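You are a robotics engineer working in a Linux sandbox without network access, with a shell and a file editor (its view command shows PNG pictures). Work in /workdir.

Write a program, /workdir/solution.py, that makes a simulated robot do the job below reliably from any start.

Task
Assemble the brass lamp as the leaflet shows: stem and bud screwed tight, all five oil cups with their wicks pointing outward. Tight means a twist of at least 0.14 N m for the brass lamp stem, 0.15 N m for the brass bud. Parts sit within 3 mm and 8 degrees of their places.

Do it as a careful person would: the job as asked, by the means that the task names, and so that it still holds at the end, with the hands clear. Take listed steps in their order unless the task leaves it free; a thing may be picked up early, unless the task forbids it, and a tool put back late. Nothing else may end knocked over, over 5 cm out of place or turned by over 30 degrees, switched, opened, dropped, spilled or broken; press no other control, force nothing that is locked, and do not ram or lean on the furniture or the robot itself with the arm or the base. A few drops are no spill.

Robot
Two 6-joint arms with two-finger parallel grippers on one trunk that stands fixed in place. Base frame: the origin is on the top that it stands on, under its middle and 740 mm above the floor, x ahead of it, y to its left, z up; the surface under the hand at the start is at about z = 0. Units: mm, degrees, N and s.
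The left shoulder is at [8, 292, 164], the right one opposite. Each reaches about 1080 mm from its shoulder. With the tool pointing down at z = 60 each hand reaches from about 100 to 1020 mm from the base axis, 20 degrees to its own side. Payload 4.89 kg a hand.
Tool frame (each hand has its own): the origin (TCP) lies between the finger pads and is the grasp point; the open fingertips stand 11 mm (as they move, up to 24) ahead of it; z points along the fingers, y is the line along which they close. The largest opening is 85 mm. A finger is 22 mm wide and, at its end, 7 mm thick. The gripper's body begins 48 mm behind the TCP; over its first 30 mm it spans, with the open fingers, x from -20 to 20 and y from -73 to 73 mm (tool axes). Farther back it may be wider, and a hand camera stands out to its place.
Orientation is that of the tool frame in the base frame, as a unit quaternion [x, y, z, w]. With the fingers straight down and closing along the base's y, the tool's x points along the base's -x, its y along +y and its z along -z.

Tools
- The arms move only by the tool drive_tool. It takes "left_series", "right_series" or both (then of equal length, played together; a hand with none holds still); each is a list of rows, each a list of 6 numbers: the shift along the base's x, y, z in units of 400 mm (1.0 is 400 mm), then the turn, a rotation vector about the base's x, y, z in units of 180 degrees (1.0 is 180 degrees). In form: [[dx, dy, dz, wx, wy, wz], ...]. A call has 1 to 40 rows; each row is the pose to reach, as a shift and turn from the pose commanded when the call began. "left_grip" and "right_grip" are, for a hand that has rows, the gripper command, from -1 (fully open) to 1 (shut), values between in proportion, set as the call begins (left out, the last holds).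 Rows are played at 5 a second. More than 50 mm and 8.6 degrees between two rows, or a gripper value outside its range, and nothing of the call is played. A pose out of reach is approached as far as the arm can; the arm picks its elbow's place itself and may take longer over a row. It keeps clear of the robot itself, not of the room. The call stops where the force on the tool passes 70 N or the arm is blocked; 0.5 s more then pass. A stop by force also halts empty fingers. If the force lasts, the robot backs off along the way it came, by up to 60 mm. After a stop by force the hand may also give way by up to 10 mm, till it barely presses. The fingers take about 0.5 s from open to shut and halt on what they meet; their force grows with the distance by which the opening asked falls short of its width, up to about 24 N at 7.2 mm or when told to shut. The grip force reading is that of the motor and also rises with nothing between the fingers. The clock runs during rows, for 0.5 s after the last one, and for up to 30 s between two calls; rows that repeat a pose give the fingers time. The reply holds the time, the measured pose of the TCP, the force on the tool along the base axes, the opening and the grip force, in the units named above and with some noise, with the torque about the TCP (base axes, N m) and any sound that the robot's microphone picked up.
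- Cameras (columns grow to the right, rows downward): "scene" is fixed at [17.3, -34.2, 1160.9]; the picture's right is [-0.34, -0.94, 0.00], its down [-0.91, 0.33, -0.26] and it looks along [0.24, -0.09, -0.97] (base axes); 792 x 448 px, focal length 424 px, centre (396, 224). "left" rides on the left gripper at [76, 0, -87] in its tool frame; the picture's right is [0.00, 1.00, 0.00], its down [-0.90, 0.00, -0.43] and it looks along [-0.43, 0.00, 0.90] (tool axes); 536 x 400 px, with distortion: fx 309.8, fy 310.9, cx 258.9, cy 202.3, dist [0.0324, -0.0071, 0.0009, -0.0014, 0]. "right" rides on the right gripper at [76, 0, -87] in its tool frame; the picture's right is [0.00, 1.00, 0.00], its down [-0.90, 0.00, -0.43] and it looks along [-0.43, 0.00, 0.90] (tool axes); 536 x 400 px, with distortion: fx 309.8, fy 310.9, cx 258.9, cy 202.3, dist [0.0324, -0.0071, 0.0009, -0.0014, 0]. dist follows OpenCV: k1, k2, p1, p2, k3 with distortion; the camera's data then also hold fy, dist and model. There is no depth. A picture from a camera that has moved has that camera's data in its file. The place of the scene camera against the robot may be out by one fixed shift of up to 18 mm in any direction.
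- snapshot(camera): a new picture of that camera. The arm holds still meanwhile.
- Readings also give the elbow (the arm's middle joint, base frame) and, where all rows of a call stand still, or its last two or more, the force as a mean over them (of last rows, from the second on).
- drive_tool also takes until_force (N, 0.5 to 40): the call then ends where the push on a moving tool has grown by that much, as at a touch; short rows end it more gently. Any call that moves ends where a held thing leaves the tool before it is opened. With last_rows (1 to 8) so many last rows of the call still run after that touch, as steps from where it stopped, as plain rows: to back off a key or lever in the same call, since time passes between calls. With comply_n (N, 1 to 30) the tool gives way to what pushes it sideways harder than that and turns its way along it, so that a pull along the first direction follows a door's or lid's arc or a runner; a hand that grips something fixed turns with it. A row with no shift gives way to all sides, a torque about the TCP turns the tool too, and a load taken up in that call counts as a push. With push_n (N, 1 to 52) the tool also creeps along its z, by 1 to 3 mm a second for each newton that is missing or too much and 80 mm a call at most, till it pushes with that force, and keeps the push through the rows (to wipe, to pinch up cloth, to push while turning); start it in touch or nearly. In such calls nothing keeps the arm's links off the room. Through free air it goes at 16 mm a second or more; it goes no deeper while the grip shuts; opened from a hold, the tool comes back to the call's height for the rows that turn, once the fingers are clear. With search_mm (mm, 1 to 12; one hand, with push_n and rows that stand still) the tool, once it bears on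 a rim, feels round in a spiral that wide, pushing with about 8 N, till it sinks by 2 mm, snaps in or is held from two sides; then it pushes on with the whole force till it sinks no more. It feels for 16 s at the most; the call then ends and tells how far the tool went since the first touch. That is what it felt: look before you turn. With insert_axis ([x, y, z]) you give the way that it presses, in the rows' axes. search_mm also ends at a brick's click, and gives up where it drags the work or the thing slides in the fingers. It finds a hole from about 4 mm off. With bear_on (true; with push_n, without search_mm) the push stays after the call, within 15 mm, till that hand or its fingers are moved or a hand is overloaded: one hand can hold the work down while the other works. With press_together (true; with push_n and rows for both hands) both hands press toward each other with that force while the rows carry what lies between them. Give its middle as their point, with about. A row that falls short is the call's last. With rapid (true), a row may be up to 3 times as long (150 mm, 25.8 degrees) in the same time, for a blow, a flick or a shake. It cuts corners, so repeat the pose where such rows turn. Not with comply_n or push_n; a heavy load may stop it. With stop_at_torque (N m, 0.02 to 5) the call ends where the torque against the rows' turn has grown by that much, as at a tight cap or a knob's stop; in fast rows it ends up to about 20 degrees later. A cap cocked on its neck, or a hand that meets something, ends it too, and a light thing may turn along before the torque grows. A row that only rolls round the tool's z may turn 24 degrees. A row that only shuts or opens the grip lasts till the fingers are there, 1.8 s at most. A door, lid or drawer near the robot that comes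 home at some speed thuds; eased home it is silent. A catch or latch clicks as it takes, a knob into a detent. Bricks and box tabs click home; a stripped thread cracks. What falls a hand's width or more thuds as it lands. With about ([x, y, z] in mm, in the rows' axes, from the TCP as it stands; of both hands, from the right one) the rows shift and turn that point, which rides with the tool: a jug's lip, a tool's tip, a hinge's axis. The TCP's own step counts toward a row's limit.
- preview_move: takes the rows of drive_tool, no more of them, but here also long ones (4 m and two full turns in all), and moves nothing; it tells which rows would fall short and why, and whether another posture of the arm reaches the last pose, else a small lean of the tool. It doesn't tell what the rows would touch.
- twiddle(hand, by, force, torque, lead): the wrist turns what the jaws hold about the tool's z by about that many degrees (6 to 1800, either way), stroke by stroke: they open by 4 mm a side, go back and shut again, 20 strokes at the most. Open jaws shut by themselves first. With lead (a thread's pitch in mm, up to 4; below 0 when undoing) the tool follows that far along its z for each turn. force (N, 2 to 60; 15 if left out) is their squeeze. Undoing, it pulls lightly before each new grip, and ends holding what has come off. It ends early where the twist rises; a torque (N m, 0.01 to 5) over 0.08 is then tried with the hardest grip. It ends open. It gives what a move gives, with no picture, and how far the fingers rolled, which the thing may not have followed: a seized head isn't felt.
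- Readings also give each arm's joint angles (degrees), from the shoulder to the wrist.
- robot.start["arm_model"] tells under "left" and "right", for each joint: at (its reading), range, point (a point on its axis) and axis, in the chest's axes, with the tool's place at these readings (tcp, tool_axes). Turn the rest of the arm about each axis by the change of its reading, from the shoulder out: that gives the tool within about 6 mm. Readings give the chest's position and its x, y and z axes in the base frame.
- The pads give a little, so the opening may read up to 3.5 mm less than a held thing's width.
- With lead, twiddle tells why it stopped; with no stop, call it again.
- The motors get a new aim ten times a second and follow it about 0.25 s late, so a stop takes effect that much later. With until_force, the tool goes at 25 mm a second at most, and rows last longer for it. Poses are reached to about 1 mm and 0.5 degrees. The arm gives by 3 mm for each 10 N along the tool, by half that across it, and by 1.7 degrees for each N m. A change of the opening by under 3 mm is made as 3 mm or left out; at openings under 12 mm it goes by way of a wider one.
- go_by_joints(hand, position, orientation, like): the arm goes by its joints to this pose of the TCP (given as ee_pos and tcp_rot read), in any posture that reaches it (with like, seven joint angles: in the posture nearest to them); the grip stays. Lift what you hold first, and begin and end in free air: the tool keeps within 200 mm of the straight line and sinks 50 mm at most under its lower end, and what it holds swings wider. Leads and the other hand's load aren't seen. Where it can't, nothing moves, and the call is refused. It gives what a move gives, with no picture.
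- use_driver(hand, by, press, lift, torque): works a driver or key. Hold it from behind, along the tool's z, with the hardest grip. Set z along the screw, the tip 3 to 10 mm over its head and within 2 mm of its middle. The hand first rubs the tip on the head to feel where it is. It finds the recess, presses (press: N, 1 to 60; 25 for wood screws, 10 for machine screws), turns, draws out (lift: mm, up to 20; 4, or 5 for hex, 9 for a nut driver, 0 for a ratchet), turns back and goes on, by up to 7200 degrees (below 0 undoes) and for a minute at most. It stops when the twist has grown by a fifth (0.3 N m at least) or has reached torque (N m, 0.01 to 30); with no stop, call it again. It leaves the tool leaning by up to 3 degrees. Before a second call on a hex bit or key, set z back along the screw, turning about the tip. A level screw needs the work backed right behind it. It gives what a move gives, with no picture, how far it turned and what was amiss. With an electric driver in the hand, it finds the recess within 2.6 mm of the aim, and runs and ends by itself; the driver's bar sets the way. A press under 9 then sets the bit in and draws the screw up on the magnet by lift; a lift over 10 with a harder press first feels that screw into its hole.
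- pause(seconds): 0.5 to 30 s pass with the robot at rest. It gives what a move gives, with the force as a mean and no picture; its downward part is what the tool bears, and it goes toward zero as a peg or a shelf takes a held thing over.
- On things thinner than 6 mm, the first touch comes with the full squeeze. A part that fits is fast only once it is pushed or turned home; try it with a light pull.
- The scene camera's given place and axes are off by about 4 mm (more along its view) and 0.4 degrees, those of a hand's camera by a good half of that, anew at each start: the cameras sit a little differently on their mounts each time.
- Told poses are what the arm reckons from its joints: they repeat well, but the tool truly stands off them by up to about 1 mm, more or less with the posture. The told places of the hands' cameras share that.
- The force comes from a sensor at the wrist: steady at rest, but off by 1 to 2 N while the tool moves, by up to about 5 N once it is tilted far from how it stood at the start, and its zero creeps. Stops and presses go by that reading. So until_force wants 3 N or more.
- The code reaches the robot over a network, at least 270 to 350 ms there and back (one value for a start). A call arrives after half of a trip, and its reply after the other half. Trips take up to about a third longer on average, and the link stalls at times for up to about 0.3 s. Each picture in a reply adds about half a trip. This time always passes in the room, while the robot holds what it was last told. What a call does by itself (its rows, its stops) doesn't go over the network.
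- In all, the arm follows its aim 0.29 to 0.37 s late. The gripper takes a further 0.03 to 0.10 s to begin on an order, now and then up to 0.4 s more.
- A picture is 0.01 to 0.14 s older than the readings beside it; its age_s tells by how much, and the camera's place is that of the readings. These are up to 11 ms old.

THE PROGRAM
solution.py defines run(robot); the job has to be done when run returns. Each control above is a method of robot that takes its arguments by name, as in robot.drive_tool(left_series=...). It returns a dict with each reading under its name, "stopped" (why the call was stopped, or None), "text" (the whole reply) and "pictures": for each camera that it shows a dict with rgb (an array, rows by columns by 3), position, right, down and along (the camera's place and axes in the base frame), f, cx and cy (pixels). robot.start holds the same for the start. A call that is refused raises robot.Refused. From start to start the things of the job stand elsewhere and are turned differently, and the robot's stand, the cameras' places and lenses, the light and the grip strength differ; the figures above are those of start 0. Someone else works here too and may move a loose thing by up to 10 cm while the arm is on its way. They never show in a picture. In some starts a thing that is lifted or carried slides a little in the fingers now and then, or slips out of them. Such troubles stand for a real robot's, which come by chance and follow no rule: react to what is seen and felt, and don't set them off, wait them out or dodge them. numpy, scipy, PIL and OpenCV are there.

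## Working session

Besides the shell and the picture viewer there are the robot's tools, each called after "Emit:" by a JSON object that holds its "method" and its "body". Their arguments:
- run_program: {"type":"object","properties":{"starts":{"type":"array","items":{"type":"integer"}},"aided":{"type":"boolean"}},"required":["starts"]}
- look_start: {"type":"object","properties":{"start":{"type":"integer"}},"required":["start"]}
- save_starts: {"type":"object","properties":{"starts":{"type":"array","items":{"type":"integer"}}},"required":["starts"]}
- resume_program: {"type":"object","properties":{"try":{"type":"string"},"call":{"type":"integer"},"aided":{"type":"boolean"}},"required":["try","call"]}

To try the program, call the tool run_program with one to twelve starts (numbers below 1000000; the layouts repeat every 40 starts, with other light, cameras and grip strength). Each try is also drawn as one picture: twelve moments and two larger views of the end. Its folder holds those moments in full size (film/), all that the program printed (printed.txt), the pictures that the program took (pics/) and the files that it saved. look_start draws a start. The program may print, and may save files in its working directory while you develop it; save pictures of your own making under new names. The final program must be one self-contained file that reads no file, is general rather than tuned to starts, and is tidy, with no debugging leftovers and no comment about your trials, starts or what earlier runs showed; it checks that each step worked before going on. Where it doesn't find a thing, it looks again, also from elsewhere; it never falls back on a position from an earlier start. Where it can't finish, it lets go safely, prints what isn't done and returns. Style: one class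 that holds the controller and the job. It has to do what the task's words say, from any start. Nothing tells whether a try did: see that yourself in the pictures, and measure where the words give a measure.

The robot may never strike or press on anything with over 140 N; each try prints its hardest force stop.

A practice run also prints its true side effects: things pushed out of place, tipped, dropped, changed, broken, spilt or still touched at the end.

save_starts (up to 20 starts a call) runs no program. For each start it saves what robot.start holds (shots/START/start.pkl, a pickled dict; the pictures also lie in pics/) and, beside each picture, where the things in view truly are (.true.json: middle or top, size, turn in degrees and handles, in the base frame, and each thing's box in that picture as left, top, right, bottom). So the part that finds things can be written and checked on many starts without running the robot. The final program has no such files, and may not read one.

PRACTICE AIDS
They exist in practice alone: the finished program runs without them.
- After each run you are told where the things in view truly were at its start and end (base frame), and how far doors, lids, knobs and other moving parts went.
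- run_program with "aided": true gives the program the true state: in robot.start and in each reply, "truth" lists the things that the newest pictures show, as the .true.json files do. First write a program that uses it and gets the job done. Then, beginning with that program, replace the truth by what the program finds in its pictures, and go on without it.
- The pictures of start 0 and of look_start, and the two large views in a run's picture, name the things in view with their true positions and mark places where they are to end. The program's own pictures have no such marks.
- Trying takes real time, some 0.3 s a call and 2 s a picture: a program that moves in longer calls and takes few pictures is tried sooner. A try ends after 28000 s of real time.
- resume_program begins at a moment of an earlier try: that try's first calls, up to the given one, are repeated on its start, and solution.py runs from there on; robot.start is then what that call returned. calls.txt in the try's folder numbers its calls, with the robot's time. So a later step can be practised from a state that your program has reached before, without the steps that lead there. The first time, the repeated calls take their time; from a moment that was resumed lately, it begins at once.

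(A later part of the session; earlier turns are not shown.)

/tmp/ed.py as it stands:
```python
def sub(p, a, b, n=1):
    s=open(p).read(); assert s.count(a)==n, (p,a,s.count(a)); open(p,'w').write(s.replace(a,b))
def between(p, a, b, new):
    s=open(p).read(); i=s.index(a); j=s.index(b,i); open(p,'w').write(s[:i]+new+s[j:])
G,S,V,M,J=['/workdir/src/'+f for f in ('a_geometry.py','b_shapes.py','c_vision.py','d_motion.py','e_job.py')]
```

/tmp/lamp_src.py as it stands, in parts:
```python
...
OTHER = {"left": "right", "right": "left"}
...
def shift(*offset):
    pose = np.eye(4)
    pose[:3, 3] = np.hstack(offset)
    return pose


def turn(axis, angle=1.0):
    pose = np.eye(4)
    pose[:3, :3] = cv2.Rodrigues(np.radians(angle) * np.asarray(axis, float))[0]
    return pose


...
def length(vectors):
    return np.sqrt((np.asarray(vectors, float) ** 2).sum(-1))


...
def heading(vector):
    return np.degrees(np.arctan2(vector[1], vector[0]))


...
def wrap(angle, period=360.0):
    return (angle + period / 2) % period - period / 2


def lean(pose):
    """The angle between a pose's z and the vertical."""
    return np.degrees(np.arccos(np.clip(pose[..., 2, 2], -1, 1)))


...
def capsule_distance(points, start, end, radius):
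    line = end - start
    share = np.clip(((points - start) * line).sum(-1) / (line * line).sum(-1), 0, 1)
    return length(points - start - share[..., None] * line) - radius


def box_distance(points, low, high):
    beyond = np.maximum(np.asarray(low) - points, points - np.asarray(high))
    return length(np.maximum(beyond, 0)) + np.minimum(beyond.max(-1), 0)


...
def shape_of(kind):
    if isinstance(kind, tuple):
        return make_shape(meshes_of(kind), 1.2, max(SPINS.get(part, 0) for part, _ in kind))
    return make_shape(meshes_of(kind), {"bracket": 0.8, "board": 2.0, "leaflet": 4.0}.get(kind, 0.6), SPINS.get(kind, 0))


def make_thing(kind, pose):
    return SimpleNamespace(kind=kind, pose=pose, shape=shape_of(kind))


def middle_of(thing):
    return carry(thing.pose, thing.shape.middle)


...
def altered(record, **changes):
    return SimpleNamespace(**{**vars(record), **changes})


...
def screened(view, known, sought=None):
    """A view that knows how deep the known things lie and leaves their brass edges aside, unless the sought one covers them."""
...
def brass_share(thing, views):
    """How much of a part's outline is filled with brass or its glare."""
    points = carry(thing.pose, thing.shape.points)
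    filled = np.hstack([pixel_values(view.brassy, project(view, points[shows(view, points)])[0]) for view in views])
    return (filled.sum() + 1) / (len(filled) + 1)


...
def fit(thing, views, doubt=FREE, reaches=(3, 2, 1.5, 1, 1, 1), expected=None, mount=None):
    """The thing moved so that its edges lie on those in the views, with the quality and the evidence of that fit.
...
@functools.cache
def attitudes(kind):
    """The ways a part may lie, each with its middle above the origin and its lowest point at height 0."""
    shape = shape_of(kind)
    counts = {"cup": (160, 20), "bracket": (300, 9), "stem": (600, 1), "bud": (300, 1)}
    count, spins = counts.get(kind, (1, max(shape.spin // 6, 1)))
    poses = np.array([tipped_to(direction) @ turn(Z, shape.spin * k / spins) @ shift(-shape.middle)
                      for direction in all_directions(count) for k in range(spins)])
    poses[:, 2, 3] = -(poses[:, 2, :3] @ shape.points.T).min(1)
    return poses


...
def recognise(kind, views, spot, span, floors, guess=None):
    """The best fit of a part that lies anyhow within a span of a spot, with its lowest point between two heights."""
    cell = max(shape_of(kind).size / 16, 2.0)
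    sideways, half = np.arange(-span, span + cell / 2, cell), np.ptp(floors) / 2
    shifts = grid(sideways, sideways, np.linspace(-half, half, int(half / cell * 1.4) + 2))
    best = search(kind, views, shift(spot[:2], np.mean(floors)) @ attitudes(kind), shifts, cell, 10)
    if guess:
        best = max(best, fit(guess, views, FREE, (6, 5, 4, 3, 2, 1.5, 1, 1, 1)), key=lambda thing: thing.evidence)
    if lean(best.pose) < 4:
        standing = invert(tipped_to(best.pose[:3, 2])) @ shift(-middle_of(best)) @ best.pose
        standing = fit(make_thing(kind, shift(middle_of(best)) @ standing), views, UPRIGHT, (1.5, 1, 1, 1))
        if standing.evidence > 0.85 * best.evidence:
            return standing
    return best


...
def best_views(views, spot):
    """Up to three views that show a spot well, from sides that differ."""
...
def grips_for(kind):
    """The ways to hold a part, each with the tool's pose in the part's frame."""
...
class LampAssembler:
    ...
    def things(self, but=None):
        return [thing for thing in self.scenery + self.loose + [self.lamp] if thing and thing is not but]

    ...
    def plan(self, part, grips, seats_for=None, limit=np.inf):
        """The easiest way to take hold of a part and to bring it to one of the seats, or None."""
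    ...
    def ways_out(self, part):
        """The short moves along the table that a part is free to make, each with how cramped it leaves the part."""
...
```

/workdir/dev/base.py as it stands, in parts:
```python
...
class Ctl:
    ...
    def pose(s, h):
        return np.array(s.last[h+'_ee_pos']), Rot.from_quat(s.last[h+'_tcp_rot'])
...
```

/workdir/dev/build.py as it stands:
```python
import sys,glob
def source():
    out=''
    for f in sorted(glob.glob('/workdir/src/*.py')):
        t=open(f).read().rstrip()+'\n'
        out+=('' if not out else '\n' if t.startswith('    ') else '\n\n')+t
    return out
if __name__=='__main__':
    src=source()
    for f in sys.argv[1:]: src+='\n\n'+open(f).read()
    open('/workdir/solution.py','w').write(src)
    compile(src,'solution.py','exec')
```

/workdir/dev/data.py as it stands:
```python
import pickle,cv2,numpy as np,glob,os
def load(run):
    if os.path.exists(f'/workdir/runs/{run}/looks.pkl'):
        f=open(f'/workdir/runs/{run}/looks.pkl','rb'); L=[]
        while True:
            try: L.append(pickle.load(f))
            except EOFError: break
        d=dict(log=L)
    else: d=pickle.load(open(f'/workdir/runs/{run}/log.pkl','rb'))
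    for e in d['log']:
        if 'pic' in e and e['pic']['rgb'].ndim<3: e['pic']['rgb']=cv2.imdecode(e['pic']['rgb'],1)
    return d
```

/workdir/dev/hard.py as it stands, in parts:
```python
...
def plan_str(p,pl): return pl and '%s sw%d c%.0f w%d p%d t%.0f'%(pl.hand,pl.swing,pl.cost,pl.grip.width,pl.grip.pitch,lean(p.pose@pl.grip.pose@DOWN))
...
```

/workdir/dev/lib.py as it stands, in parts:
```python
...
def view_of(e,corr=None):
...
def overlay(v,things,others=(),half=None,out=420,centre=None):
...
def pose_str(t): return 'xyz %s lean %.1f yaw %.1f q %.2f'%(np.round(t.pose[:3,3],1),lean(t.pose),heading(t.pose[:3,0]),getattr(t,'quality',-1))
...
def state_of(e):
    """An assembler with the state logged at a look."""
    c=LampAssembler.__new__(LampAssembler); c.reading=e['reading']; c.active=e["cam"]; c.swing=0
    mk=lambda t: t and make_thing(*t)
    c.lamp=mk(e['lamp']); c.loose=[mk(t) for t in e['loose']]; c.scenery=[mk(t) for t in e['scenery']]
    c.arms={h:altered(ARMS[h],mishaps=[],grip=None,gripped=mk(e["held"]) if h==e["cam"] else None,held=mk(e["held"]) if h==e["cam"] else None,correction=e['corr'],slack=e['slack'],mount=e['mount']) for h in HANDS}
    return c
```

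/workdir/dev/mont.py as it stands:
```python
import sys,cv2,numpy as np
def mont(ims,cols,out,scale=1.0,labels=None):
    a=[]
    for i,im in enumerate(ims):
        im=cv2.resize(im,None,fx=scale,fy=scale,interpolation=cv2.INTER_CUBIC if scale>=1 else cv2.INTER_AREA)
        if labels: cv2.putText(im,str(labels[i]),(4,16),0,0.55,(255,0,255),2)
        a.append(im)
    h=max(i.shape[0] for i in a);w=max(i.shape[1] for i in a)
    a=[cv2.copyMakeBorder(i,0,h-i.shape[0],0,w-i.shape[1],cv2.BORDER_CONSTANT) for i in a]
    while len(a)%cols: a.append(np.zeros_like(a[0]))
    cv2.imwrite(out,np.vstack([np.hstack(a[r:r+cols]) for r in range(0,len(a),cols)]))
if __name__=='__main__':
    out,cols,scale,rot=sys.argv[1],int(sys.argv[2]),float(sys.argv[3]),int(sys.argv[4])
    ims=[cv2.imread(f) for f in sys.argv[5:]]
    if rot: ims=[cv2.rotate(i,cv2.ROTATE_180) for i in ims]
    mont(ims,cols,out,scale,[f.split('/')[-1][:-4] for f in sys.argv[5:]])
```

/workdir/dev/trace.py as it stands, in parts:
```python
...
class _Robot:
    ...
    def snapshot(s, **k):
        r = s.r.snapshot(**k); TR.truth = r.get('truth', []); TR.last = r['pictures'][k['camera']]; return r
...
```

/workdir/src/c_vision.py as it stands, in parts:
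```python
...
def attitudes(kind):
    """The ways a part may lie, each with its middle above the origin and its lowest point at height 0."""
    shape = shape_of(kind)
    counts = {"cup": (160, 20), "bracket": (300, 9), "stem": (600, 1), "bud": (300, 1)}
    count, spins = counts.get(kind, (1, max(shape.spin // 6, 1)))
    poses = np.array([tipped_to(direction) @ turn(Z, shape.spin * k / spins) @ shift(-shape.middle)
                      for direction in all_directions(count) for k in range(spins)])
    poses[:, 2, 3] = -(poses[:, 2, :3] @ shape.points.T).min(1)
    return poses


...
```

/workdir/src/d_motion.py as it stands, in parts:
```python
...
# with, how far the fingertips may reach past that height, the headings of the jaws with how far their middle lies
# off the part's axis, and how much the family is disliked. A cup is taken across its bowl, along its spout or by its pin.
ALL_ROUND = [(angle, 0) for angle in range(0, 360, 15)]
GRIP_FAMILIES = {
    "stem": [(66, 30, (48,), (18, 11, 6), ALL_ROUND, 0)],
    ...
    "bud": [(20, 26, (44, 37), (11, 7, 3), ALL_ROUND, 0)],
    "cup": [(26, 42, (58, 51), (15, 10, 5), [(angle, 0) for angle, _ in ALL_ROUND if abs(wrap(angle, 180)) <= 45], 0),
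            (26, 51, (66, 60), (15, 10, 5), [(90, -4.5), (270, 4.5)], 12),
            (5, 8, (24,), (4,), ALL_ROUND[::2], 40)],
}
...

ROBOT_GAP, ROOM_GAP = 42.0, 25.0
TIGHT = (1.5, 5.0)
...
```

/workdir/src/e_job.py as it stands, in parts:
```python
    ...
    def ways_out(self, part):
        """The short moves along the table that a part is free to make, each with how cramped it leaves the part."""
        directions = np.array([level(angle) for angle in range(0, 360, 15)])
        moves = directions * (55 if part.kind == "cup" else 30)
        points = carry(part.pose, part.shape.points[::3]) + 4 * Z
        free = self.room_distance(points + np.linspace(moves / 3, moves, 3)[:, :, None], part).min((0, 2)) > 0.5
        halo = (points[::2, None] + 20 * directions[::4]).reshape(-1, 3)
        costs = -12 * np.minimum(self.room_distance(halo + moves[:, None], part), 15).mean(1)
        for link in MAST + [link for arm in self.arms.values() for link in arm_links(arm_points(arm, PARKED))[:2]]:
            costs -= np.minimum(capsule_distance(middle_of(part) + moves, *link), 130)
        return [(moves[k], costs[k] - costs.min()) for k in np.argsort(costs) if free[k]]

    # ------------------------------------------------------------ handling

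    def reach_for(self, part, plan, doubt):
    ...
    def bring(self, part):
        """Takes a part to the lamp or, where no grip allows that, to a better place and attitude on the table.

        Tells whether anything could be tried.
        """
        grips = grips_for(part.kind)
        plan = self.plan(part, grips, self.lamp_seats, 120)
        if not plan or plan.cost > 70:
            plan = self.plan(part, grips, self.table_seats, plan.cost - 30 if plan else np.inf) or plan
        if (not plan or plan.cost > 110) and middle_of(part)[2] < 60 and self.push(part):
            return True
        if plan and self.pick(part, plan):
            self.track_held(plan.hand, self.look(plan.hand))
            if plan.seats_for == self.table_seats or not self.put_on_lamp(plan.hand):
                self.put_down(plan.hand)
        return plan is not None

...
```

View /tmp/m.png

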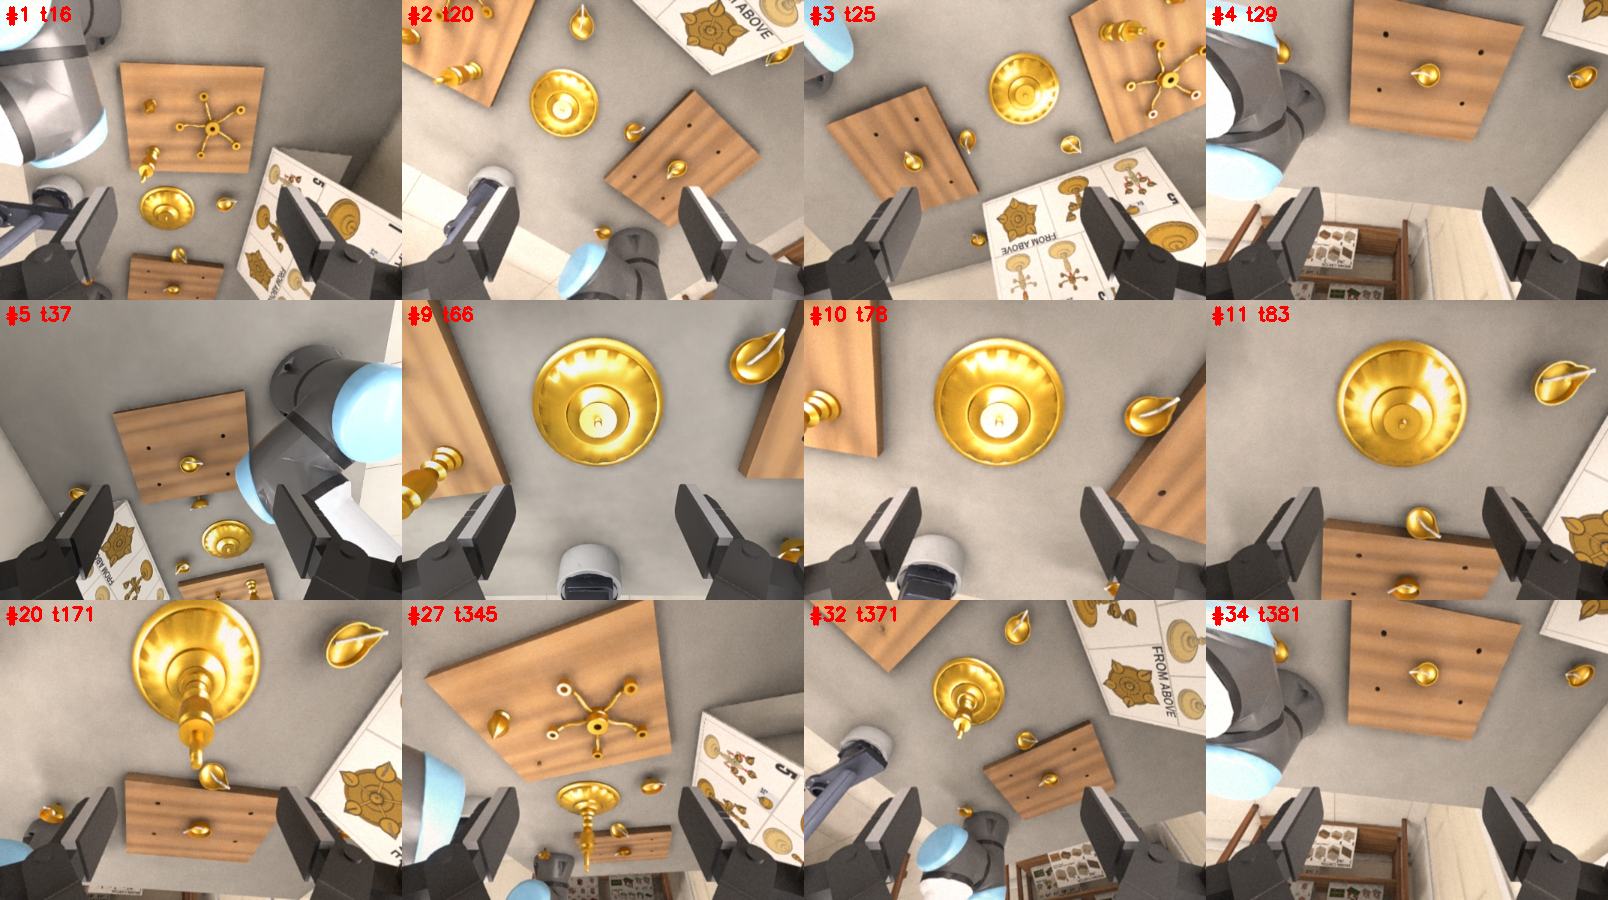

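```bash
cd /workdir && cat > /tmp/t23.py <<'EOF'
exec(open('/workdir/dev/lib.py').read())
L=load('023_start7')['log']
for k,e in list(enumerate(L))[60:84]:
    c=[(t['centre'],t['tilt']) for t in e['truth'] if t['name'].endswith('cup') and t['centre'][0]<150]
    print(k,round(e['reading']['time']),e['cam'],e['tag'],np.round(e['reading'][e['cam']+'_ee_pos']),'other',np.round(e['reading'][OTHER[e['cam']]+'_joint angles']),c)
EOF
python3 /tmp/t23.py; awk '$1>=870 && $1<=900' runs/023_start7/trace.txt | cut -c1-150; awk '{print}' runs/023_start7/calls.txt | grep -E " 8[7-9][0-9]" | cut -c1-160 | head -20
```

```text
60 717 left sight_seat [325.  29. 186.] other [  0.  -5.   0.  52.  47.  90. -97.] []
61 730 left look_round [326.  30. 234.] other [  0.  -5.   0.  52.  47.  90. -97.] []
62 735 left look_round [326.  28. 233.] other [  0.  -5.   0.  52.  47.  90. -97.] []
63 742 left look_round [ 326. -170.   96.] other [  0.  -5.   0.  52.  47.  90. -97.] [([64.0, -298.0, 15.0], 0)]
64 748 left look_round [ 325. -169.   96.] other [  0.  -5.   0.  52.  47.  90. -97.] []
65 755 left reach_for [ 335. -158.   91.] other [  0.  -5.   0.  52.  47.  90. -97.] []
66 768 left bring [ 333. -160.   82.] other [  0.  -5.   0.  52.  47.  90. -97.] []
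67 775 left sight_seat [253.  60. 245.] other [  0.  -5.   0.  52.  47.  90. -97.] [([64.0, -298.0, 15.0], 0)]
68 781 left sight_seat [253.  61. 188.] other [  0.  -5.   0.  52.  47.  90. -97.] []
69 797 left look_round [250.  54. 233.] other [  0.  -5.   0.  52.  47.  90. -97.] []
70 802 left look_round [249.  53. 232.] other [  0.  -5.   0.  52.  47.  90. -97.] []
71 810 left look_round [ 331. -295.  111.] other [  0.  -5.   0.  52.  47.  90. -97.] []
72 815 left look_round [ 331. -296.  110.] other [  0.  -5.   0.  52.  47.  90. -97.] [([64.0, -298.0, 15.0], 0)]
73 821 left reach_for [ 330. -296.  108.] other [  0.  -5.   0.  52.  47.  90. -97.] []
74 834 left bring [ 330. -296.  110.] other [  0.  -5.   0.  52.  47.  90. -97.] []
75 837 left sight_seat [204. -13. 248.] other [  0.  -5.   0.  52.  47.  90. -97.] [([64.0, -298.0, 15.0], 0)]
76 844 left sight_seat [204. -13. 191.] other [  0.  -5.   0.  52.  47.  90. -97.] [([64.0, -298.0, 15.0], 0)]
77 870 left look_round [204. -12. 234.] other [  0.  -5.   0.  52.  47.  90. -97.] [([64.0, -298.0, 15.0], 0)]
78 876 left look_round [203. -12. 233.] other [  0.  -5.   0.  52.  47.  90. -97.] [([64.0, -298.0, 15.0], 0)]
79 892 left look_round [  63. -289.   90.] other [ 60.  -5.   0.  52.  47.  90. -97.] [([2.0, -283.0, 15.0], 180)]
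80 896 left look_round [ 144. -278.  117.] other [ 60.  -5.   0.  52.  47.  90. -97.] [([2.0, -283.0, 15.0], 180)]
81 912 left look_round [ 180. -206.  188.] other [ -0.  -5.   0.  52.  47.  90. -97.] [([2.0, -283.0, 15.0], 180)]
82 915 left look_round [ 218. -310.  188.] other [ -0.  -5.   0.  52.  47.  90. -97.] [([2.0, -283.0, 15.0], 180)]
83 926 right look_round [ -25. -239.  223.] other [   0.   -5.    0.   53.   48.   90. -100.] [([2.0, -283.0, 15.0], 180)]
 870  109    look #77 left pose[205.3 -13.2 234.4] tilt 15
 876  109    look #78 left pose[203.9 -11.2 232.8] tilt 15
 876  110    track () = lamp6[271.5 -11.2  -0.3] lean 0.4 yaw 36.9 q 0.38 e 462 <err [ 0.5 -0.2 -0.3]>
 876  111    recognise () = cup[203.7 -12.5 130.1] lean 0.0 yaw -179.4 q 0.45 e 115 <err [ 0.2 -0.6  0.1] -0>
 876  111   examine = cup[203.7 -12.5 130.1] lean 0.0 yaw -179.4 <err [ 0.2 -0.6  0.1] -0>
 876  111  find = cup[203.7 -12.5 130.1] lean 0.0 yaw -179.4 <err [ 0.2 -0.6  0.1] -0>
 876  111  misfit () = socket 2 aside 0.8 above 0.6 turned 0.5
 876  112 mount = True
 876  112 > mount cup
 876  112  > find cup
 876  112   > examine cup[  60.1 -308.7  -11.4] lean 4.8 yaw 91.6 <err [ -4.5  -6.2 -11.4] -6>
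 892  112    look #79 left pose[  64.7 -288.9   90.2] tilt 28
 896  112    look #80 left pose[ 146.  -278.9  116. ] tilt 41
 896  113    recognise () = cup[  56.9 -306.9   18.6] lean 85.5 yaw 121.3 q 0.00 e -14 <truth [2.0, -283.0, 15.0] tilt 180>
 896  113   examine = None
 896  113   > look_about [  58.7 -308.6   21.4]
242 870.4 s drive_tool
243 870.7 s snapshot
244 875.7 s drive_tool
245 876.0 s snapshot
246 883.1 s drive_tool
247 886.3 s drive_tool
248 892.5 s drive_tool
249 892.8 s snapshot
250 896.0 s drive_tool
251 896.3 s snapshot
```

```bash
cd /workdir && tail -14 runs/021_start17/calls.txt; ls runs/021_start17/film; tail -22 runs/021_start17/trace.txt | cut -c1-170; cat > /tmp/t24.py <<'EOF'
exec(open('/workdir/dev/lib.py').read())
L=load('021_start17')['log']
for k,e in list(enumerate(L))[13:]:
    print(k,round(e['reading']['time']),e['cam'],e['tag'],np.round(e['reading'][e['cam']+'_ee_pos']),[t['centre'] for t in e['truth'] if t['name'].endswith('foot')])
EOF
python3 /tmp/t24.py; cat dev/moved.py
```

```text
56 201.8 s snapshot
57 203.6 s drive_tool
58 208.1 s drive_tool
59 210.6 s drive_tool
60 215.3 s drive_tool
61 215.7 s snapshot
62 220.8 s drive_tool
63 221.2 s snapshot
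64 225.7 s drive_tool
65 226.1 s snapshot
66 227.8 s drive_tool
67 231.7 s drive_tool
68 234.1 s drive_tool
69 238.4 s drive_tool
00_0s.png
01_12s.png
02_27s.png
03_46s.png
04_64s.png
05_80s.png
06_136s.png
07_154s.png
08_177s.png
09_197s.png
10_221s.png
11_239s.png
 201   48   fit = cup[ 176.9 -257.     1.6] lean 47.5 yaw -159.8 q 0.35 e 86 <truth [162.0, -258.0, 9.0] tilt 47>
 208   48   play (right, [17]) = False | [158.3, -254.7, 47.8] F [0.7, -1.3, -1.4] op 16.1 es on the row's line, as far along as the tool got
 211   48  reach_for = False
 211   48 pick = False
 211   48 > find cup
 211   48  > examine cup[ 325.9 -162.4   -2.2] lean 47.7 yaw 141.2 <truth [321.0, -150.0, 9.0] tilt 47>
 215   48   look #20 right pose[ 325.4 -150.1   94.5] tilt 14
 221   48   look #21 right pose[ 323.3 -149.3   94.4] tilt 14
 221   49   recognise () = cup[ 325.1 -164.3    2.2] lean 47.9 yaw 141.9 q 0.51 e 135 <truth [321.0, -150.0, 9.0] tilt 47>
 221   49  examine = cup[ 325.1 -164.3    2.2] lean 47.9 yaw 141.9 <truth [321.0, -150.0, 9.0] tilt 47>
 221   49 find = cup[ 325.1 -164.3    2.2] lean 47.9 yaw 141.9 <truth [321.0, -150.0, 9.0] tilt 47>
 221   49 plan () = plan(right sw0 cost 32 pitch -30 w5 op16 table_seats)
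 221   49 > pick cup[ 325.1 -164.3    2.2] lean 47.9 yaw 141.9 <truth [321.0, -150.0, 9.0] tilt 47>, plan(right sw0 cost 32 pitch -30 w5 op16 table_seats)
 221   49  > reach_for cup[ 325.1 -164.3    2.2] lean 47.9 yaw 141.9 <truth [321.0, -150.0, 9.0] tilt 47>, plan(right sw0 cost 32 pitch -30 w5 op16 table_seats), (2,2,2,1
 226   49   look #22 right pose[ 339.4 -118.4   94.7] tilt 18
 226   50   fit = cup[ 325.1 -164.2    1.7] lean 47.7 yaw 142.1 q 0.44 e 112 <truth [321.0, -150.0, 9.0] tilt 47>
 232   50   play (right, [16]) = False | [340.4, -132.7, 46.1] F [-0.1, -0.2, -0.7] op 16.1 es on the row's line, as far along as the tool got
 234   50  reach_for = False
 234   50 pick = False
 234   50 > put_down right
 234   50  choose_seat () = None
 234   50 put_down = None
13 93 left look_round [280. -26. 176.] [[280.0, -19.0, 24.0]]
14 132 left look_round [ 188. -331.   88.] [[280.0, -19.0, 24.0]]
15 136 left look_round [ 220. -378.  138.] [[280.0, -19.0, 24.0]]
16 154 left reach_for [ 135. -326.   93.] [[280.0, -19.0, 24.0]]
17 170 left look_round [ 181. -249.   94.] [[280.0, -19.0, 24.0]]
18 186 left look_round [ 164. -257.   97.] [[280.0, -19.0, 24.0]]
19 201 right reach_for [ 130. -229.   92.] [[280.0, -19.0, 24.0]]
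20 215 right look_round [ 325. -150.   94.] [[280.0, -19.0, 24.0]]
21 221 right look_round [ 324. -149.   94.] [[280.0, -19.0, 24.0]]
22 226 right reach_for [ 339. -118.   94.] [[280.0, -19.0, 24.0]]
exec(open('/workdir/dev/lib.py').read())
for run in sys.argv[1:]:
    L=load(run)['log']; last={}
    for i,e in enumerate(L):
        for t in e['truth']:
            if 'cup' in t['name'] and 'board' not in t['name']: continue
            k=t['name']; c=np.array(t['centre'])
            if k in last and length(c-last[k][0])>3 and not (e['held'] and e['held'][0] in k) and c[2]<100 and last[k][0][2]<100: print(run,k,last[k],'->',c,i,round(e['reading']['time']),e['tag'],e['cam'],e['reading'][e['cam']+'_ee_pos'])
            last[k]=(c,i,round(e['reading']['time']))
```

View /workdir/runs/021_start17/film.png

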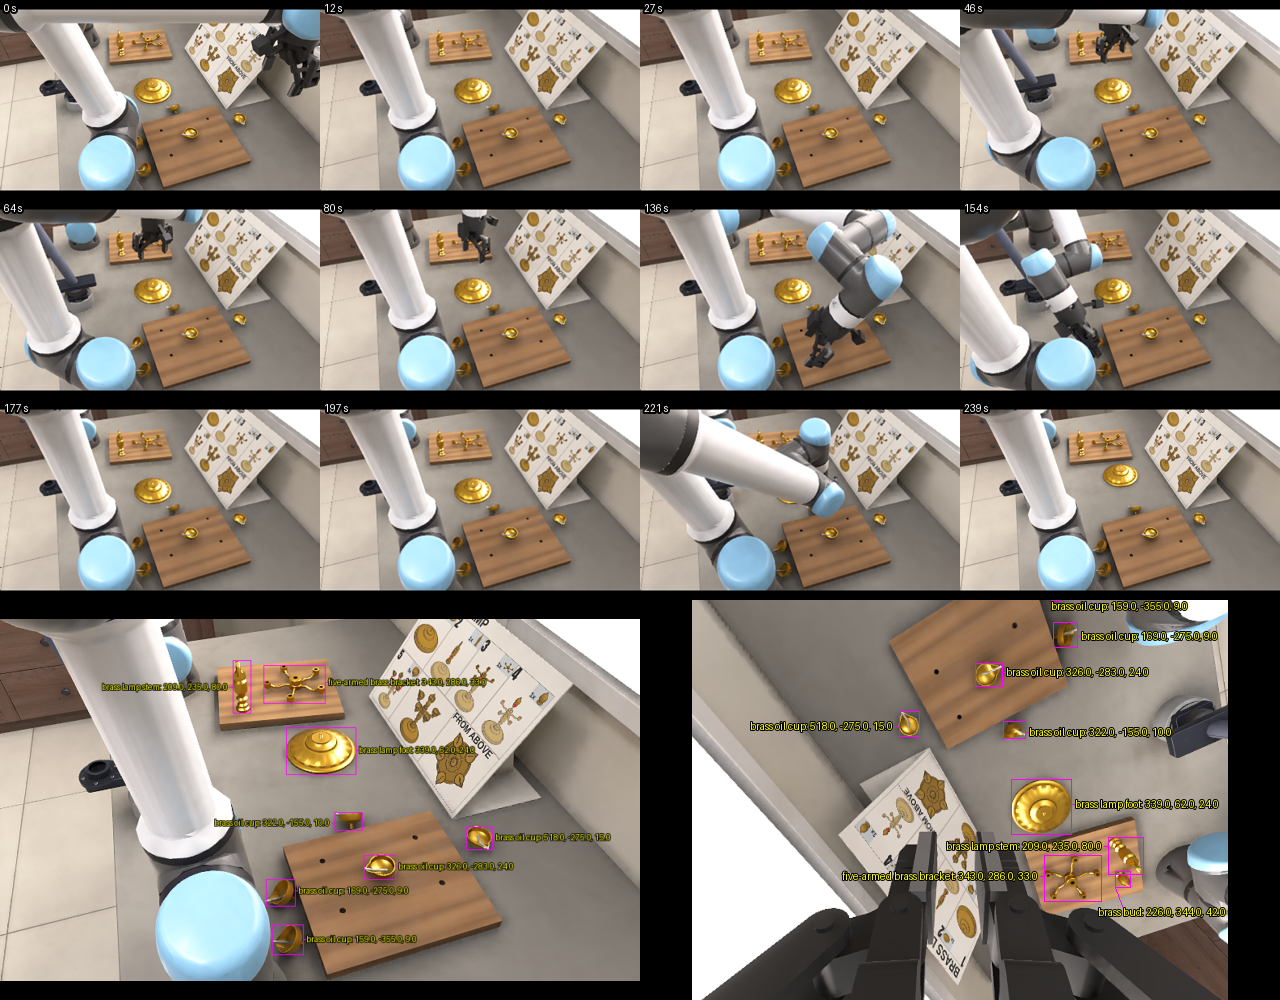

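```bash
cd /workdir && cat > solution.py <<'EOF'
def run(robot):
    for cam in ("scene", "right", "left"):
        r = robot.snapshot(camera=cam)
        print(cam, [(t["centre"], t["tilt"]) for t in r.get("truth", []) if t["name"].endswith("foot") or t["name"].endswith("cup") and t["centre"][0] < 100])
    print(robot.start["text"][:600])
EOF
```

```text
(no output)
```

Emit:
{"method": "resume_program", "body": {"try": "021_start17", "call": 68, "aided": true}}

```text
start 17: the program ran to its end; ended at 236 s after 3 calls; force stops 0; side effects: none; picture: runs/024_start17/film.png
truly, at the start (base frame, mm): brass lamp foot middle [280.0, -19.0, 24.0], turned -95.0 degrees; five-armed brass bracket middle [343.0, 286.0, 33.0], turned -99.0 degrees; brass oil cup middle [162.0, -258.0, 9.0], turned -83.0 degrees; brass oil cup middle [159.0, -355.0, 9.0], turned -114.0 degrees; brass oil cup middle [326.0, -283.0, 24.0], turned -90.0 degrees; brass oil cup middle [321.0, -150.0, 9.0], turned -148.0 degrees; brass oil cup middle [518.0, -275.0, 15.0], turned -5.0 degrees; brass lamp stem middle [209.0, 235.0, 80.0], turned -99.0 degrees; brass lamp leaflet middle [606.0, 6.0, 133.0], turned -90.0 degrees; oil cup board middle [331.0, -303.0, 10.0], turned -90.0 degrees
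truly, at the end (base frame, mm): brass lamp foot middle [339.0, 62.0, 24.0], turned -95.0 degrees; five-armed brass bracket middle [343.0, 286.0, 33.0], turned -99.0 degrees; brass oil cup middle [169.0, -275.0, 9.0], turned -102.0 degrees; brass oil cup middle [159.0, -355.0, 9.0], turned -114.0 degrees; brass oil cup middle [326.0, -283.0, 24.0], turned -90.0 degrees; brass oil cup middle [322.0, -155.0, 10.0], turned -147.0 degrees; brass oil cup middle [518.0, -275.0, 15.0], turned -5.0 degrees; brass lamp stem middle [209.0, 235.0, 80.0], turned -99.0 degrees; brass bud middle [226.0, 344.0, 42.0], turned -99.0 degrees; oil cup board middle [331.0, -303.0, 10.0], turned -90.0 degrees; brass lamp leaflet middle [606.0, 6.0, 133.0], turned -90.0 degrees; stem board middle [304.0, 292.0, 16.0], turned -99.0 degrees
scene [([339.0, 62.0, 24.0], 0)]
right [([339.0, 62.0, 24.0], 0)]
left [([339.0, 62.0, 24.0], 0)]
time: 234.1
left_ee_pos: [409.1, 285.4, 612.5]
left_tcp_rot: [-0.273, 0.962, 0.0, 0.003]
left_contact_force: [-0.5, 0.0, -0.4]
left_moment: [0.0, -0.04, 0.04]
left_opening: 85.3
left_finger_force: 0.0
left_joint angles: [0.1, -5.3, 0.0, 52.4, 47.5, 90.0, 31.8]
left_elbow: [20.8, 413.2, 586.9]
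right_ee_pos: [340.1, -117.1, 95.0]
right_tcp_rot: [0.759, -0.632, 0.104, 0.115]
right_contact_force: [0.2, -0.4, -1.1]
right_moment: [0.01, 0.0, -0.01]
right_opening: 16.1
right_finger_force: 0.0
right_joint angles: [37.1, 5.7, 0.0, 122.7, 118.0, 104.7, -62.1]
right_elbow: [90.1, -388.9, 587.2]
right joi
```

```bash
cd /workdir && for s in 17 8 20 38 2; do echo "== $s"; python3 dev/brief.py 023_start$s 100 | grep -E "= None|False|push|table_seats|touch .* .* " | grep -v -E "plan: (None|push)|look_about = |calibrate|inspect|choose_seat: None$" | cut -c1-125; done; python3 dev/moved.py 023_start17 023_start7 023_start8 023_start20 023_start38 023_start2;  python3 dev/brief.py 023_start7 300 412
```

```text
== 17
399 insert = True  touch 171.9 167.2 158.0
634 plan: plan(right sw0 cost 24 pitch -45 w42 op58 table_seats)
840 insert = True  touch 179.8 180.5 180.1 181.4 181.6 181.6 ..7
1016 plan: plan(left sw1 cost 201 pitch 75 w42 op51 table_seats)
1016 > push cup[172.8 -358.7 0.8] L46.8 Y146.3 <truth [159.0, -355.0, 9.0] tilt 47>
1090 push = True
== 8
814 plan: plan(left sw1 cost 194 pitch 30 w42 op51 table_seats)
814 > push cup[168.8 -344.9 1.9] L47.1 Y93.3 <truth [164.0, -332.0, 9.0] tilt 47>
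855 push = True
== 20
187 insert = True  touch 118.3 118.2 118.0 117.4 118.2 112.5
472 insert = True  touch 188.3 188.5 188.3 188.5 184.1
695 insert = True  touch 177.2 177.8 176.2 176.1 176.2 167.0
914 > push cup[181. -351.4 -0.1] L47.4 Y-77.4 <truth [177.0, -363.0, 9.0] tilt 47>
953 push = True
968 > push cup[147.7 -319.9 1.7] L47.5 Y-46.1 <truth [154.0, -331.0, 9.0] tilt 47>
1012 push = True
1028 plan: plan(right sw0 cost 61 pitch 75 w42 op51 table_seats)
== 38
847 plan: plan(left sw1 cost 75 pitch 75 w42 op58 table_seats)
1013 insert = True  touch 182.1 182.2 182.3 182.2 181.9 182.2 ..16
== 2
798 plan: plan(right sw0 cost 52 pitch 45 w42 op51 table_seats)
023_start17 brass lamp foot (array([280., -18.,  24.]), 22, 190) -> [279. -15.  24.] 23 333 look_round left [277.5, -5.5, 206.3]
304 twiddle 511.0
316 twiddle 0.0
320 screw = True
328 examine = stem[271.3 -11.7 36.2] L0.1 Y-6.6 <err [0.3 -0.7 0.2]>
328 misfit: socket 0 aside 0.2 above 0.3 turned 0.1
340 examine = None
340 > look_about [337. 249.8 25.7]
356 look_about = None
410 examine = bracket[337.4 249.5 19.9] L0.0 Y43.9 <err [-1.9 -0.4 -0.1] -0>
410 plan: plan(right sw0 cost 3 pitch 0 w30 op48 lamp_seats)
```

```bash
cd /workdir && awk '$1>=328 && $1<=412' runs/023_start7/trace.txt | cut -c1-150 | grep -v -E "cup\[|fit =|bud\[" | head -50
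```

```text
 328   55    look #24 left pose[265.2 -23.1 206.2] tilt 15
 328   56    track () = lamp1[271.1 -11.6  -0.1] lean 0.1 yaw -0.0 q 0.38 e 251 <err [ 0.1 -0.6 -0.1]>
 328   58    recognise () = stem[271.3 -11.7  36.2] lean 0.1 yaw -6.6 q 0.36 e 97 <err [ 0.3 -0.7  0.2]>
 328   58   examine = stem[271.3 -11.7  36.2] lean 0.1 yaw -6.6 <err [ 0.3 -0.7  0.2]>
 328   58  find = stem[271.3 -11.7  36.2] lean 0.1 yaw -6.6 <err [ 0.3 -0.7  0.2]>
 328   58  misfit () = socket 0 aside 0.2 above 0.3 turned 0.1
 328   58 mount = True
 328   58 > mount bracket
 328   58  > find bracket
 328   58   > examine bracket[338.7 248.7  35.7] lean 171.0 yaw 116.0 <err [-0.7 -1.2 15.7] -0>
 334   58    look #25 left pose[327.2 234.7 137.5] tilt 15
 340   58    look #26 left pose[330.  265.2 136.9] tilt 15
 340   61    recognise () = bracket[339.3 250.   19. ] lean 2.1 yaw 47.2 q 0.15 e -15 <err [-0.1  0.1 -1. ] 3>
 340   61   examine = None
 340   61   > look_about [337.  249.8  25.7]
 346   61    look #27 left pose[357.8 358.6 227.2] tilt 23
 351   61    look #28 left pose[233.6 213.  228. ] tilt 23
 356   61    look #29 left pose[355.6 139.5 227. ] tilt 23
 356   61    > take_stock [3]
 356   64     recognise () = bracket[338.2 249.3  42.4] lean 174.5 yaw 44.5 q 0.13 e -32 <err [-1.2 -0.6 22.4] 0>
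 356   65    take_stock = None
 356   65   look_about = None
 356   65   > survey (60,72)
 362   65    look #30 left pose[271.  103.1 385.2] tilt 13
 368   65    look #31 left pose[240.8 310.9 410.4] tilt 1
 372   65    look #32 left pose[381.4  56.3 385.3] tilt 13
 377   65    look #33 left pose[221.7 -78.7 409.9] tilt 0
 381   65    look #34 left pose[ 274.4 -243.7  385.7] tilt 13
 389   66    look #35 right pose[ 286.4 -475.9  409.7] tilt 1
 389   67    find_lamp () = lamp2[270.4 -11.5  -1.9] lean 0.2 yaw 3.4 q 0.37 e 387 <err [-0.6 -0.5 -1.9]>
 389   69    > take_stock [6]
 389   72     recognise () = bracket[337.6 249.7  18.3] lean 0.0 yaw 44.2 q 0.33 e 199 <err [-1.8 -0.2 -1.7] 0>
 389   74    take_stock = None
 389   74   survey = True
 389   74   > examine bracket[337.6 249.7  18.3] lean 0.0 yaw 44.2 <err [-1.8 -0.2 -1.7] 0>
 404   75    look #36 right pose[350.  239.6 146.8] tilt 15
 410   75    look #37 right pose[322.8 243.  145.4] tilt 15
 410   77    recognise () = bracket[337.4 249.5  19.9] lean 0.0 yaw 43.9 q 0.39 e 276 <err [-1.9 -0.4 -0.1] -0>
 410   77   examine = bracket[337.4 249.5  19.9] lean 0.0 yaw 43.9 <err [-1.9 -0.4 -0.1] -0>
 410   77  find = bracket[337.4 249.5  19.9] lean 0.0 yaw 43.9 <err [-1.9 -0.4 -0.1] -0>
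 410   77  misfit () = socket 0 aside 269.4 above -99.2 turned 0.2
 410   77  > bring bracket[337.4 249.5  19.9] lean 0.0 yaw 43.9 <err [-1.9 -0.4 -0.1] -0>
 410   77   plan () = plan(right sw0 cost 3 pitch 0 w30 op48 lamp_seats)
 410   77   > pick bracket[337.4 249.5  19.9] lean 0.0 yaw 43.9 <err [-1.9 -0.4 -0.1] -0>, plan(right sw0 cost 3 pitch 0 w30 op48 lamp_seats)
 410   77    > reach_for bracket[337.4 249.5  19.9] lean 0.0 yaw 43.9 <err [-1.9 -0.4 -0.1] -0>, plan(right sw0 cost 3 pitch 0 w30 op48 lamp_seats), [
```

```bash
cd /workdir && cat > /tmp/t25.py <<'EOF'
exec(open('/workdir/dev/lib.py').read())
L=load('023_start7')['log']; ims=[]
T=make_thing('bracket',shift(338.5,249.7,20)@turn(Z,44))
for idx in ((25,26),(27,28,29),(36,37)):
    c=state_of(L[idx[-1]]); V=[screened(view_of(L[i],L[i]['corr']),[t for t in c.things() if t.kind!='bracket']) for i in idx]
    f=fit(T,V); print(idx,pose_str(f),round(f.evidence),'brass',brass_share(f,V),[round(fit(T,[v]).quality,2) for v in V])
    r=recognise('bracket',V,middle_of(T),14,(8,30)); print('   ',pose_str(r))
    ims+=[overlay(v,[f],out=400) for v in f.views]
while len(ims)%4: ims.append(0*ims[0])
cv2.imwrite('/tmp/m.png',np.vstack([np.hstack(ims[i:i+4]) for i in range(0,len(ims),4)]))
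EOF
python3 /tmp/t25.py; grep -E "mount \[" runs/023_start7/trace.txt | cut -c1-200
```

```text
(25, 26) xyz [339.  249.2  19.6] lean 0.2 yaw 44.2 q 0.38 260 brass 0.997355663287792 [np.float64(0.37), np.float64(0.4)]
    xyz [339.5 249.5  44.9] lean 176.9 yaw -27.7 q 0.19
(27, 28, 29) xyz [338.8 249.1  18.9] lean 0.1 yaw 44.2 q 0.31 171 brass 0.9717895974140465 [np.float64(0.32), np.float64(0.28), np.float64(0.34)]
    xyz [338.8 249.   18.8] lean 0.0 yaw 44.2 q 0.31
(36, 37) xyz [337.4 249.5  20. ] lean 0.1 yaw 43.9 q 0.40 279 brass 0.998237108858528 [np.float64(0.43), np.float64(0.36)]
    xyz [337.4 249.5  19.9] lean 0.0 yaw 43.9 q 0.39
  66    5   fit = lamp1[270.4 -12.4  -0. ] lean 0.1 yaw -0.0 q 0.46 e 462 <err [-0.6 -0.4 -0. ]> mount [ 0.6  2.4 -0.8] [0.6 1.4 0.7]
  92    7   fit = lamp1[271.7 -12.7  -0. ] lean 0.1 yaw 0.0 q 0.43 e 405 <err [ 0.7 -0.7 -0. ]> mount [-1.2  1.3 -2.1] [-0.9  0.1  0.2]
```

View /tmp/m.png

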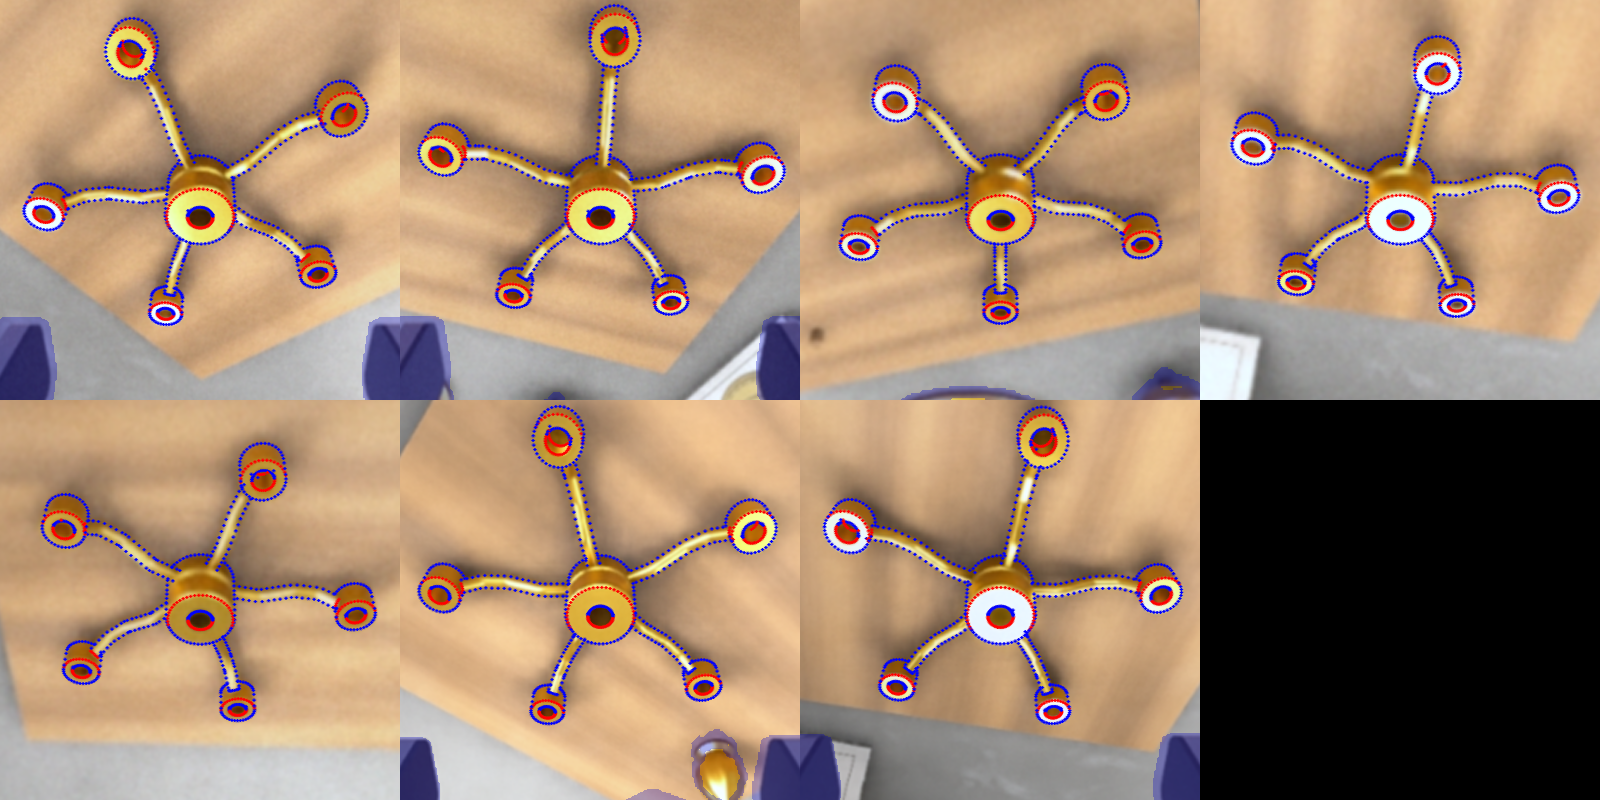

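```bash
cd /workdir && cat > /tmp/t26.py <<'EOF'
exec(open('/workdir/dev/lib.py').read())
cases=[]
for run in sorted(glob.glob('/workdir/runs/02[03]_*')):
    L=load(os.path.basename(run))['log']
    k=[i for i,e in enumerate(L) if e['tag']=='reach_for' and e['loose'][0][0]=='bracket'][0]
    T=make_thing(*L[k]['loose'][0]); c=state_of(L[k]); known=[t for t in c.things() if t.kind!='bracket']
    cases.append((T,[screened(view_of(L[i],L[i]['corr']),known) for i in (k-2,k-1)]))
    corr={e['cam']:e['corr'] for e in L[:k]}
    c=state_of(L[14]); known=c.scenery+[c.lamp]
    V=[screened(altered(view_of(L[i],corr[L[i]['cam']]),slack=1.2),known) for i in range(6)]
    cases.append((T,best_views(V,middle_of(T))))
    del L
def trial(name):
    rng=np.random.default_rng(0); t0=time.time(); out=''
    for T,V in cases:
        r=recognise('bracket',V,middle_of(T)+rng.normal(size=3)*4,25,(-2,26))
        out+='.' if lean(r.pose)<4 and length(r.pose[:3,3]-T.pose[:3,3])<5 and abs(wrap(heading(r.pose[:3,0])-heading(T.pose[:3,0]),72))<2 else 'X'
    print(name,out,'%.1fs'%((time.time()-t0)/len(cases)),flush=True)
trial('base')
src=build.source()
import re
def redefine(name,a,b):
    i=src.index('def '+name+'('); j=src.index('\n\n\n',i); s=src[i:j]; assert a in s; exec(s.replace(a,b),globals())
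redefine('attitudes','(300, 9)','(150, 18)'); attitudes=functools.cache(attitudes); trial('150x18')
redefine('recognise','max(shape_of(kind).size / 16, 2.0)','np.clip(shape_of(kind).size / 16, 2.0, 3.5)'); trial('150x18 cell3.5')
redefine('attitudes','(300, 9)','(300, 9)'); attitudes=functools.cache(attitudes); trial('300x9 cell3.5')
EOF
timeout 570 python3 /tmp/t26.py
```

```text
base ..............X.....XX.. 2.5s
150x18 ........................ 2.2s
150x18 cell3.5 ...........X............ 2.1s
300x9 cell3.5 ..XX..X....X........XX.. 2.0s
```

```bash
cd /workdir && cat > /tmp/e34.py <<'EOF'
exec(open('/tmp/ed.py').read())
sub(V,'"bracket": (300, 9)','"bracket": (200, 18)')
sub(M,'''A cup is taken across its bowl, along its spout or by its pin.
ALL_ROUND = [(angle, 0) for angle in range(0, 360, 15)]
''','''A cup is taken across its bowl near the rim, along its
# spout, across its bowl near the bottom (where it lies upside down) or by its pin.
ALL_ROUND = [(angle, 0) for angle in range(0, 360, 15)]
BESIDE_SPOUT = [(angle, 0) for angle, _ in ALL_ROUND if abs(wrap(angle, 180)) <= 45]
''')
sub(M,'''[(angle, 0) for angle, _ in ALL_ROUND if abs(wrap(angle, 180)) <= 45], 0),
            (26, 51, (66, 60), (15, 10, 5), [(90, -4.5), (270, 4.5)], 12),
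''','''BESIDE_SPOUT, 0),
            (26, 51, (66, 60), (15, 10, 5), [(90, -4.5), (270, 4.5)], 12),
            (17, 42, (58, 51), (9, 6), BESIDE_SPOUT, 25),
''')
sub(J,'''            costs -= np.minimum(capsule_distance(middle_of(part) + moves, *link), 130)
''','''            costs -= np.minimum(capsule_distance(middle_of(part) + moves, *link), 130)
        astray = np.maximum(box_distance(middle_of(part) + moves, *WORKSPACE), 0)
        free &= astray <= max(box_distance(middle_of(part), *WORKSPACE), 0)
        costs += 2 * astray
''')
sub(M,'ROBOT_GAP, ROOM_GAP = 42.0, 25.0','''WORKSPACE = ((90, -560, -50), (650, 560, 300))
ROBOT_GAP, ROOM_GAP = 42.0, 25.0''')
sub(J,'plan.cost > 110','plan.cost - plan.grip.cost > 85')
EOF
python3 /tmp/e34.py && cat > /tmp/t27.py <<'EOF'
__name__='x'; exec(open('/workdir/dev/hard.py').read())
L=load('023_start7')['log']; print(len(grips_for('cup')))
for k,e in enumerate(L):
    if e['tag']=='reach_for' and e['reading']['time']>1000:
        c=state_of(e); p=c.loose[0]; t0=time.time()
        pl=c.plan(p,grips_for('cup'),c.lamp_seats,120); t1=time.time(); pt=c.plan(p,grips_for('cup'),c.table_seats)
        print(k,np.round(middle_of(p)),plan_str(p,pl),plan_str(p,pt),pt and (round(pt.grip.cost),np.round(pt.grip.pose[:3,3])),'%.1f %.1f s'%(t1-t0,time.time()-t1),[(int(heading(m)),int(q)) for m,q in c.ways_out(p)[:5]])
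p.pose=shift(200,150,0)@shift(-middle_of(p)*(1,1,0))@p.pose
pt=c.plan(p,grips_for('cup'),c.table_seats); print(plan_str(p,pt),pt.grip.cost,np.round(pt.grip.pose[:3,3]))
EOF
python3 /tmp/t27.py
```

```text
3936
94 [   0. -287.   12.] None right sw0 c200 w42 p150 t30 (131, array([ 7., -4.,  3.])) 0.0 1.0 s [(44, 0), (59, 3), (29, 6), (75, 21), (14, 21)]
97 [   0. -287.   11.] None right sw0 c194 w42 p150 t30 (131, array([ 7., -4.,  3.])) 0.0 1.0 s [(44, 0), (59, 3), (29, 6), (75, 21), (14, 21)]
103 [  12. -261.   12.] None left sw1 c178 w42 p150 t29 (131, array([7., 4., 3.])) 0.0 1.0 s [(29, 0), (44, 5), (14, 11), (59, 22), (0, 35)]
109 [ -26. -241.   11.] None right sw0 c182 w42 p150 t30 (131, array([7., 4., 3.])) 0.0 0.8 s [(14, 0), (29, 3), (0, 10), (44, 20), (-14, 41)]
115 [  -2. -233.   11.] None right sw0 c180 w8 p-165 t15 (161, array([  3.,  -4., -14.])) 0.0 0.8 s [(14, 0), (29, 8), (0, 10), (44, 25), (-14, 37)]
121 [  31. -201.   11.] None right sw0 c172 w8 p-165 t15 (161, array([  4.,  -3., -14.])) 0.0 1.2 s [(0, 0), (14, 3), (-14, 3), (29, 14), (-30, 26)]
127 [ -14. -189.   11.] None right sw0 c170 w42 p150 t30 (135, array([6., 6., 3.])) 0.0 1.2 s [(0, 0), (14, 3), (-14, 3), (-30, 14), (29, 27)]
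139 [ -58. -189.   11.] None right sw0 c164 w42 p150 t29 (135, array([6., 6., 3.])) 0.0 1.0 s [(0, 0), (-14, 3), (14, 7), (-30, 14), (29, 31)]
145 [ -69. -191.   12.] None right sw0 c161 w42 p150 t30 (135, array([6., 6., 3.])) 0.0 1.0 s [(0, 0), (-14, 3), (14, 3), (-30, 14), (29, 27)]Traceback (most recent call last):
  File "/tmp/t27.py", line 9, in <module>
    pt=c.plan(p,grips_for('cup'),c.table_seats); print(plan_str(p,pt),pt.grip.cost,np.round(pt.grip.pose[:3,3]))
                                                                      ^^^^^^^
AttributeError: 'NoneType' object has no attribute 'grip'
```

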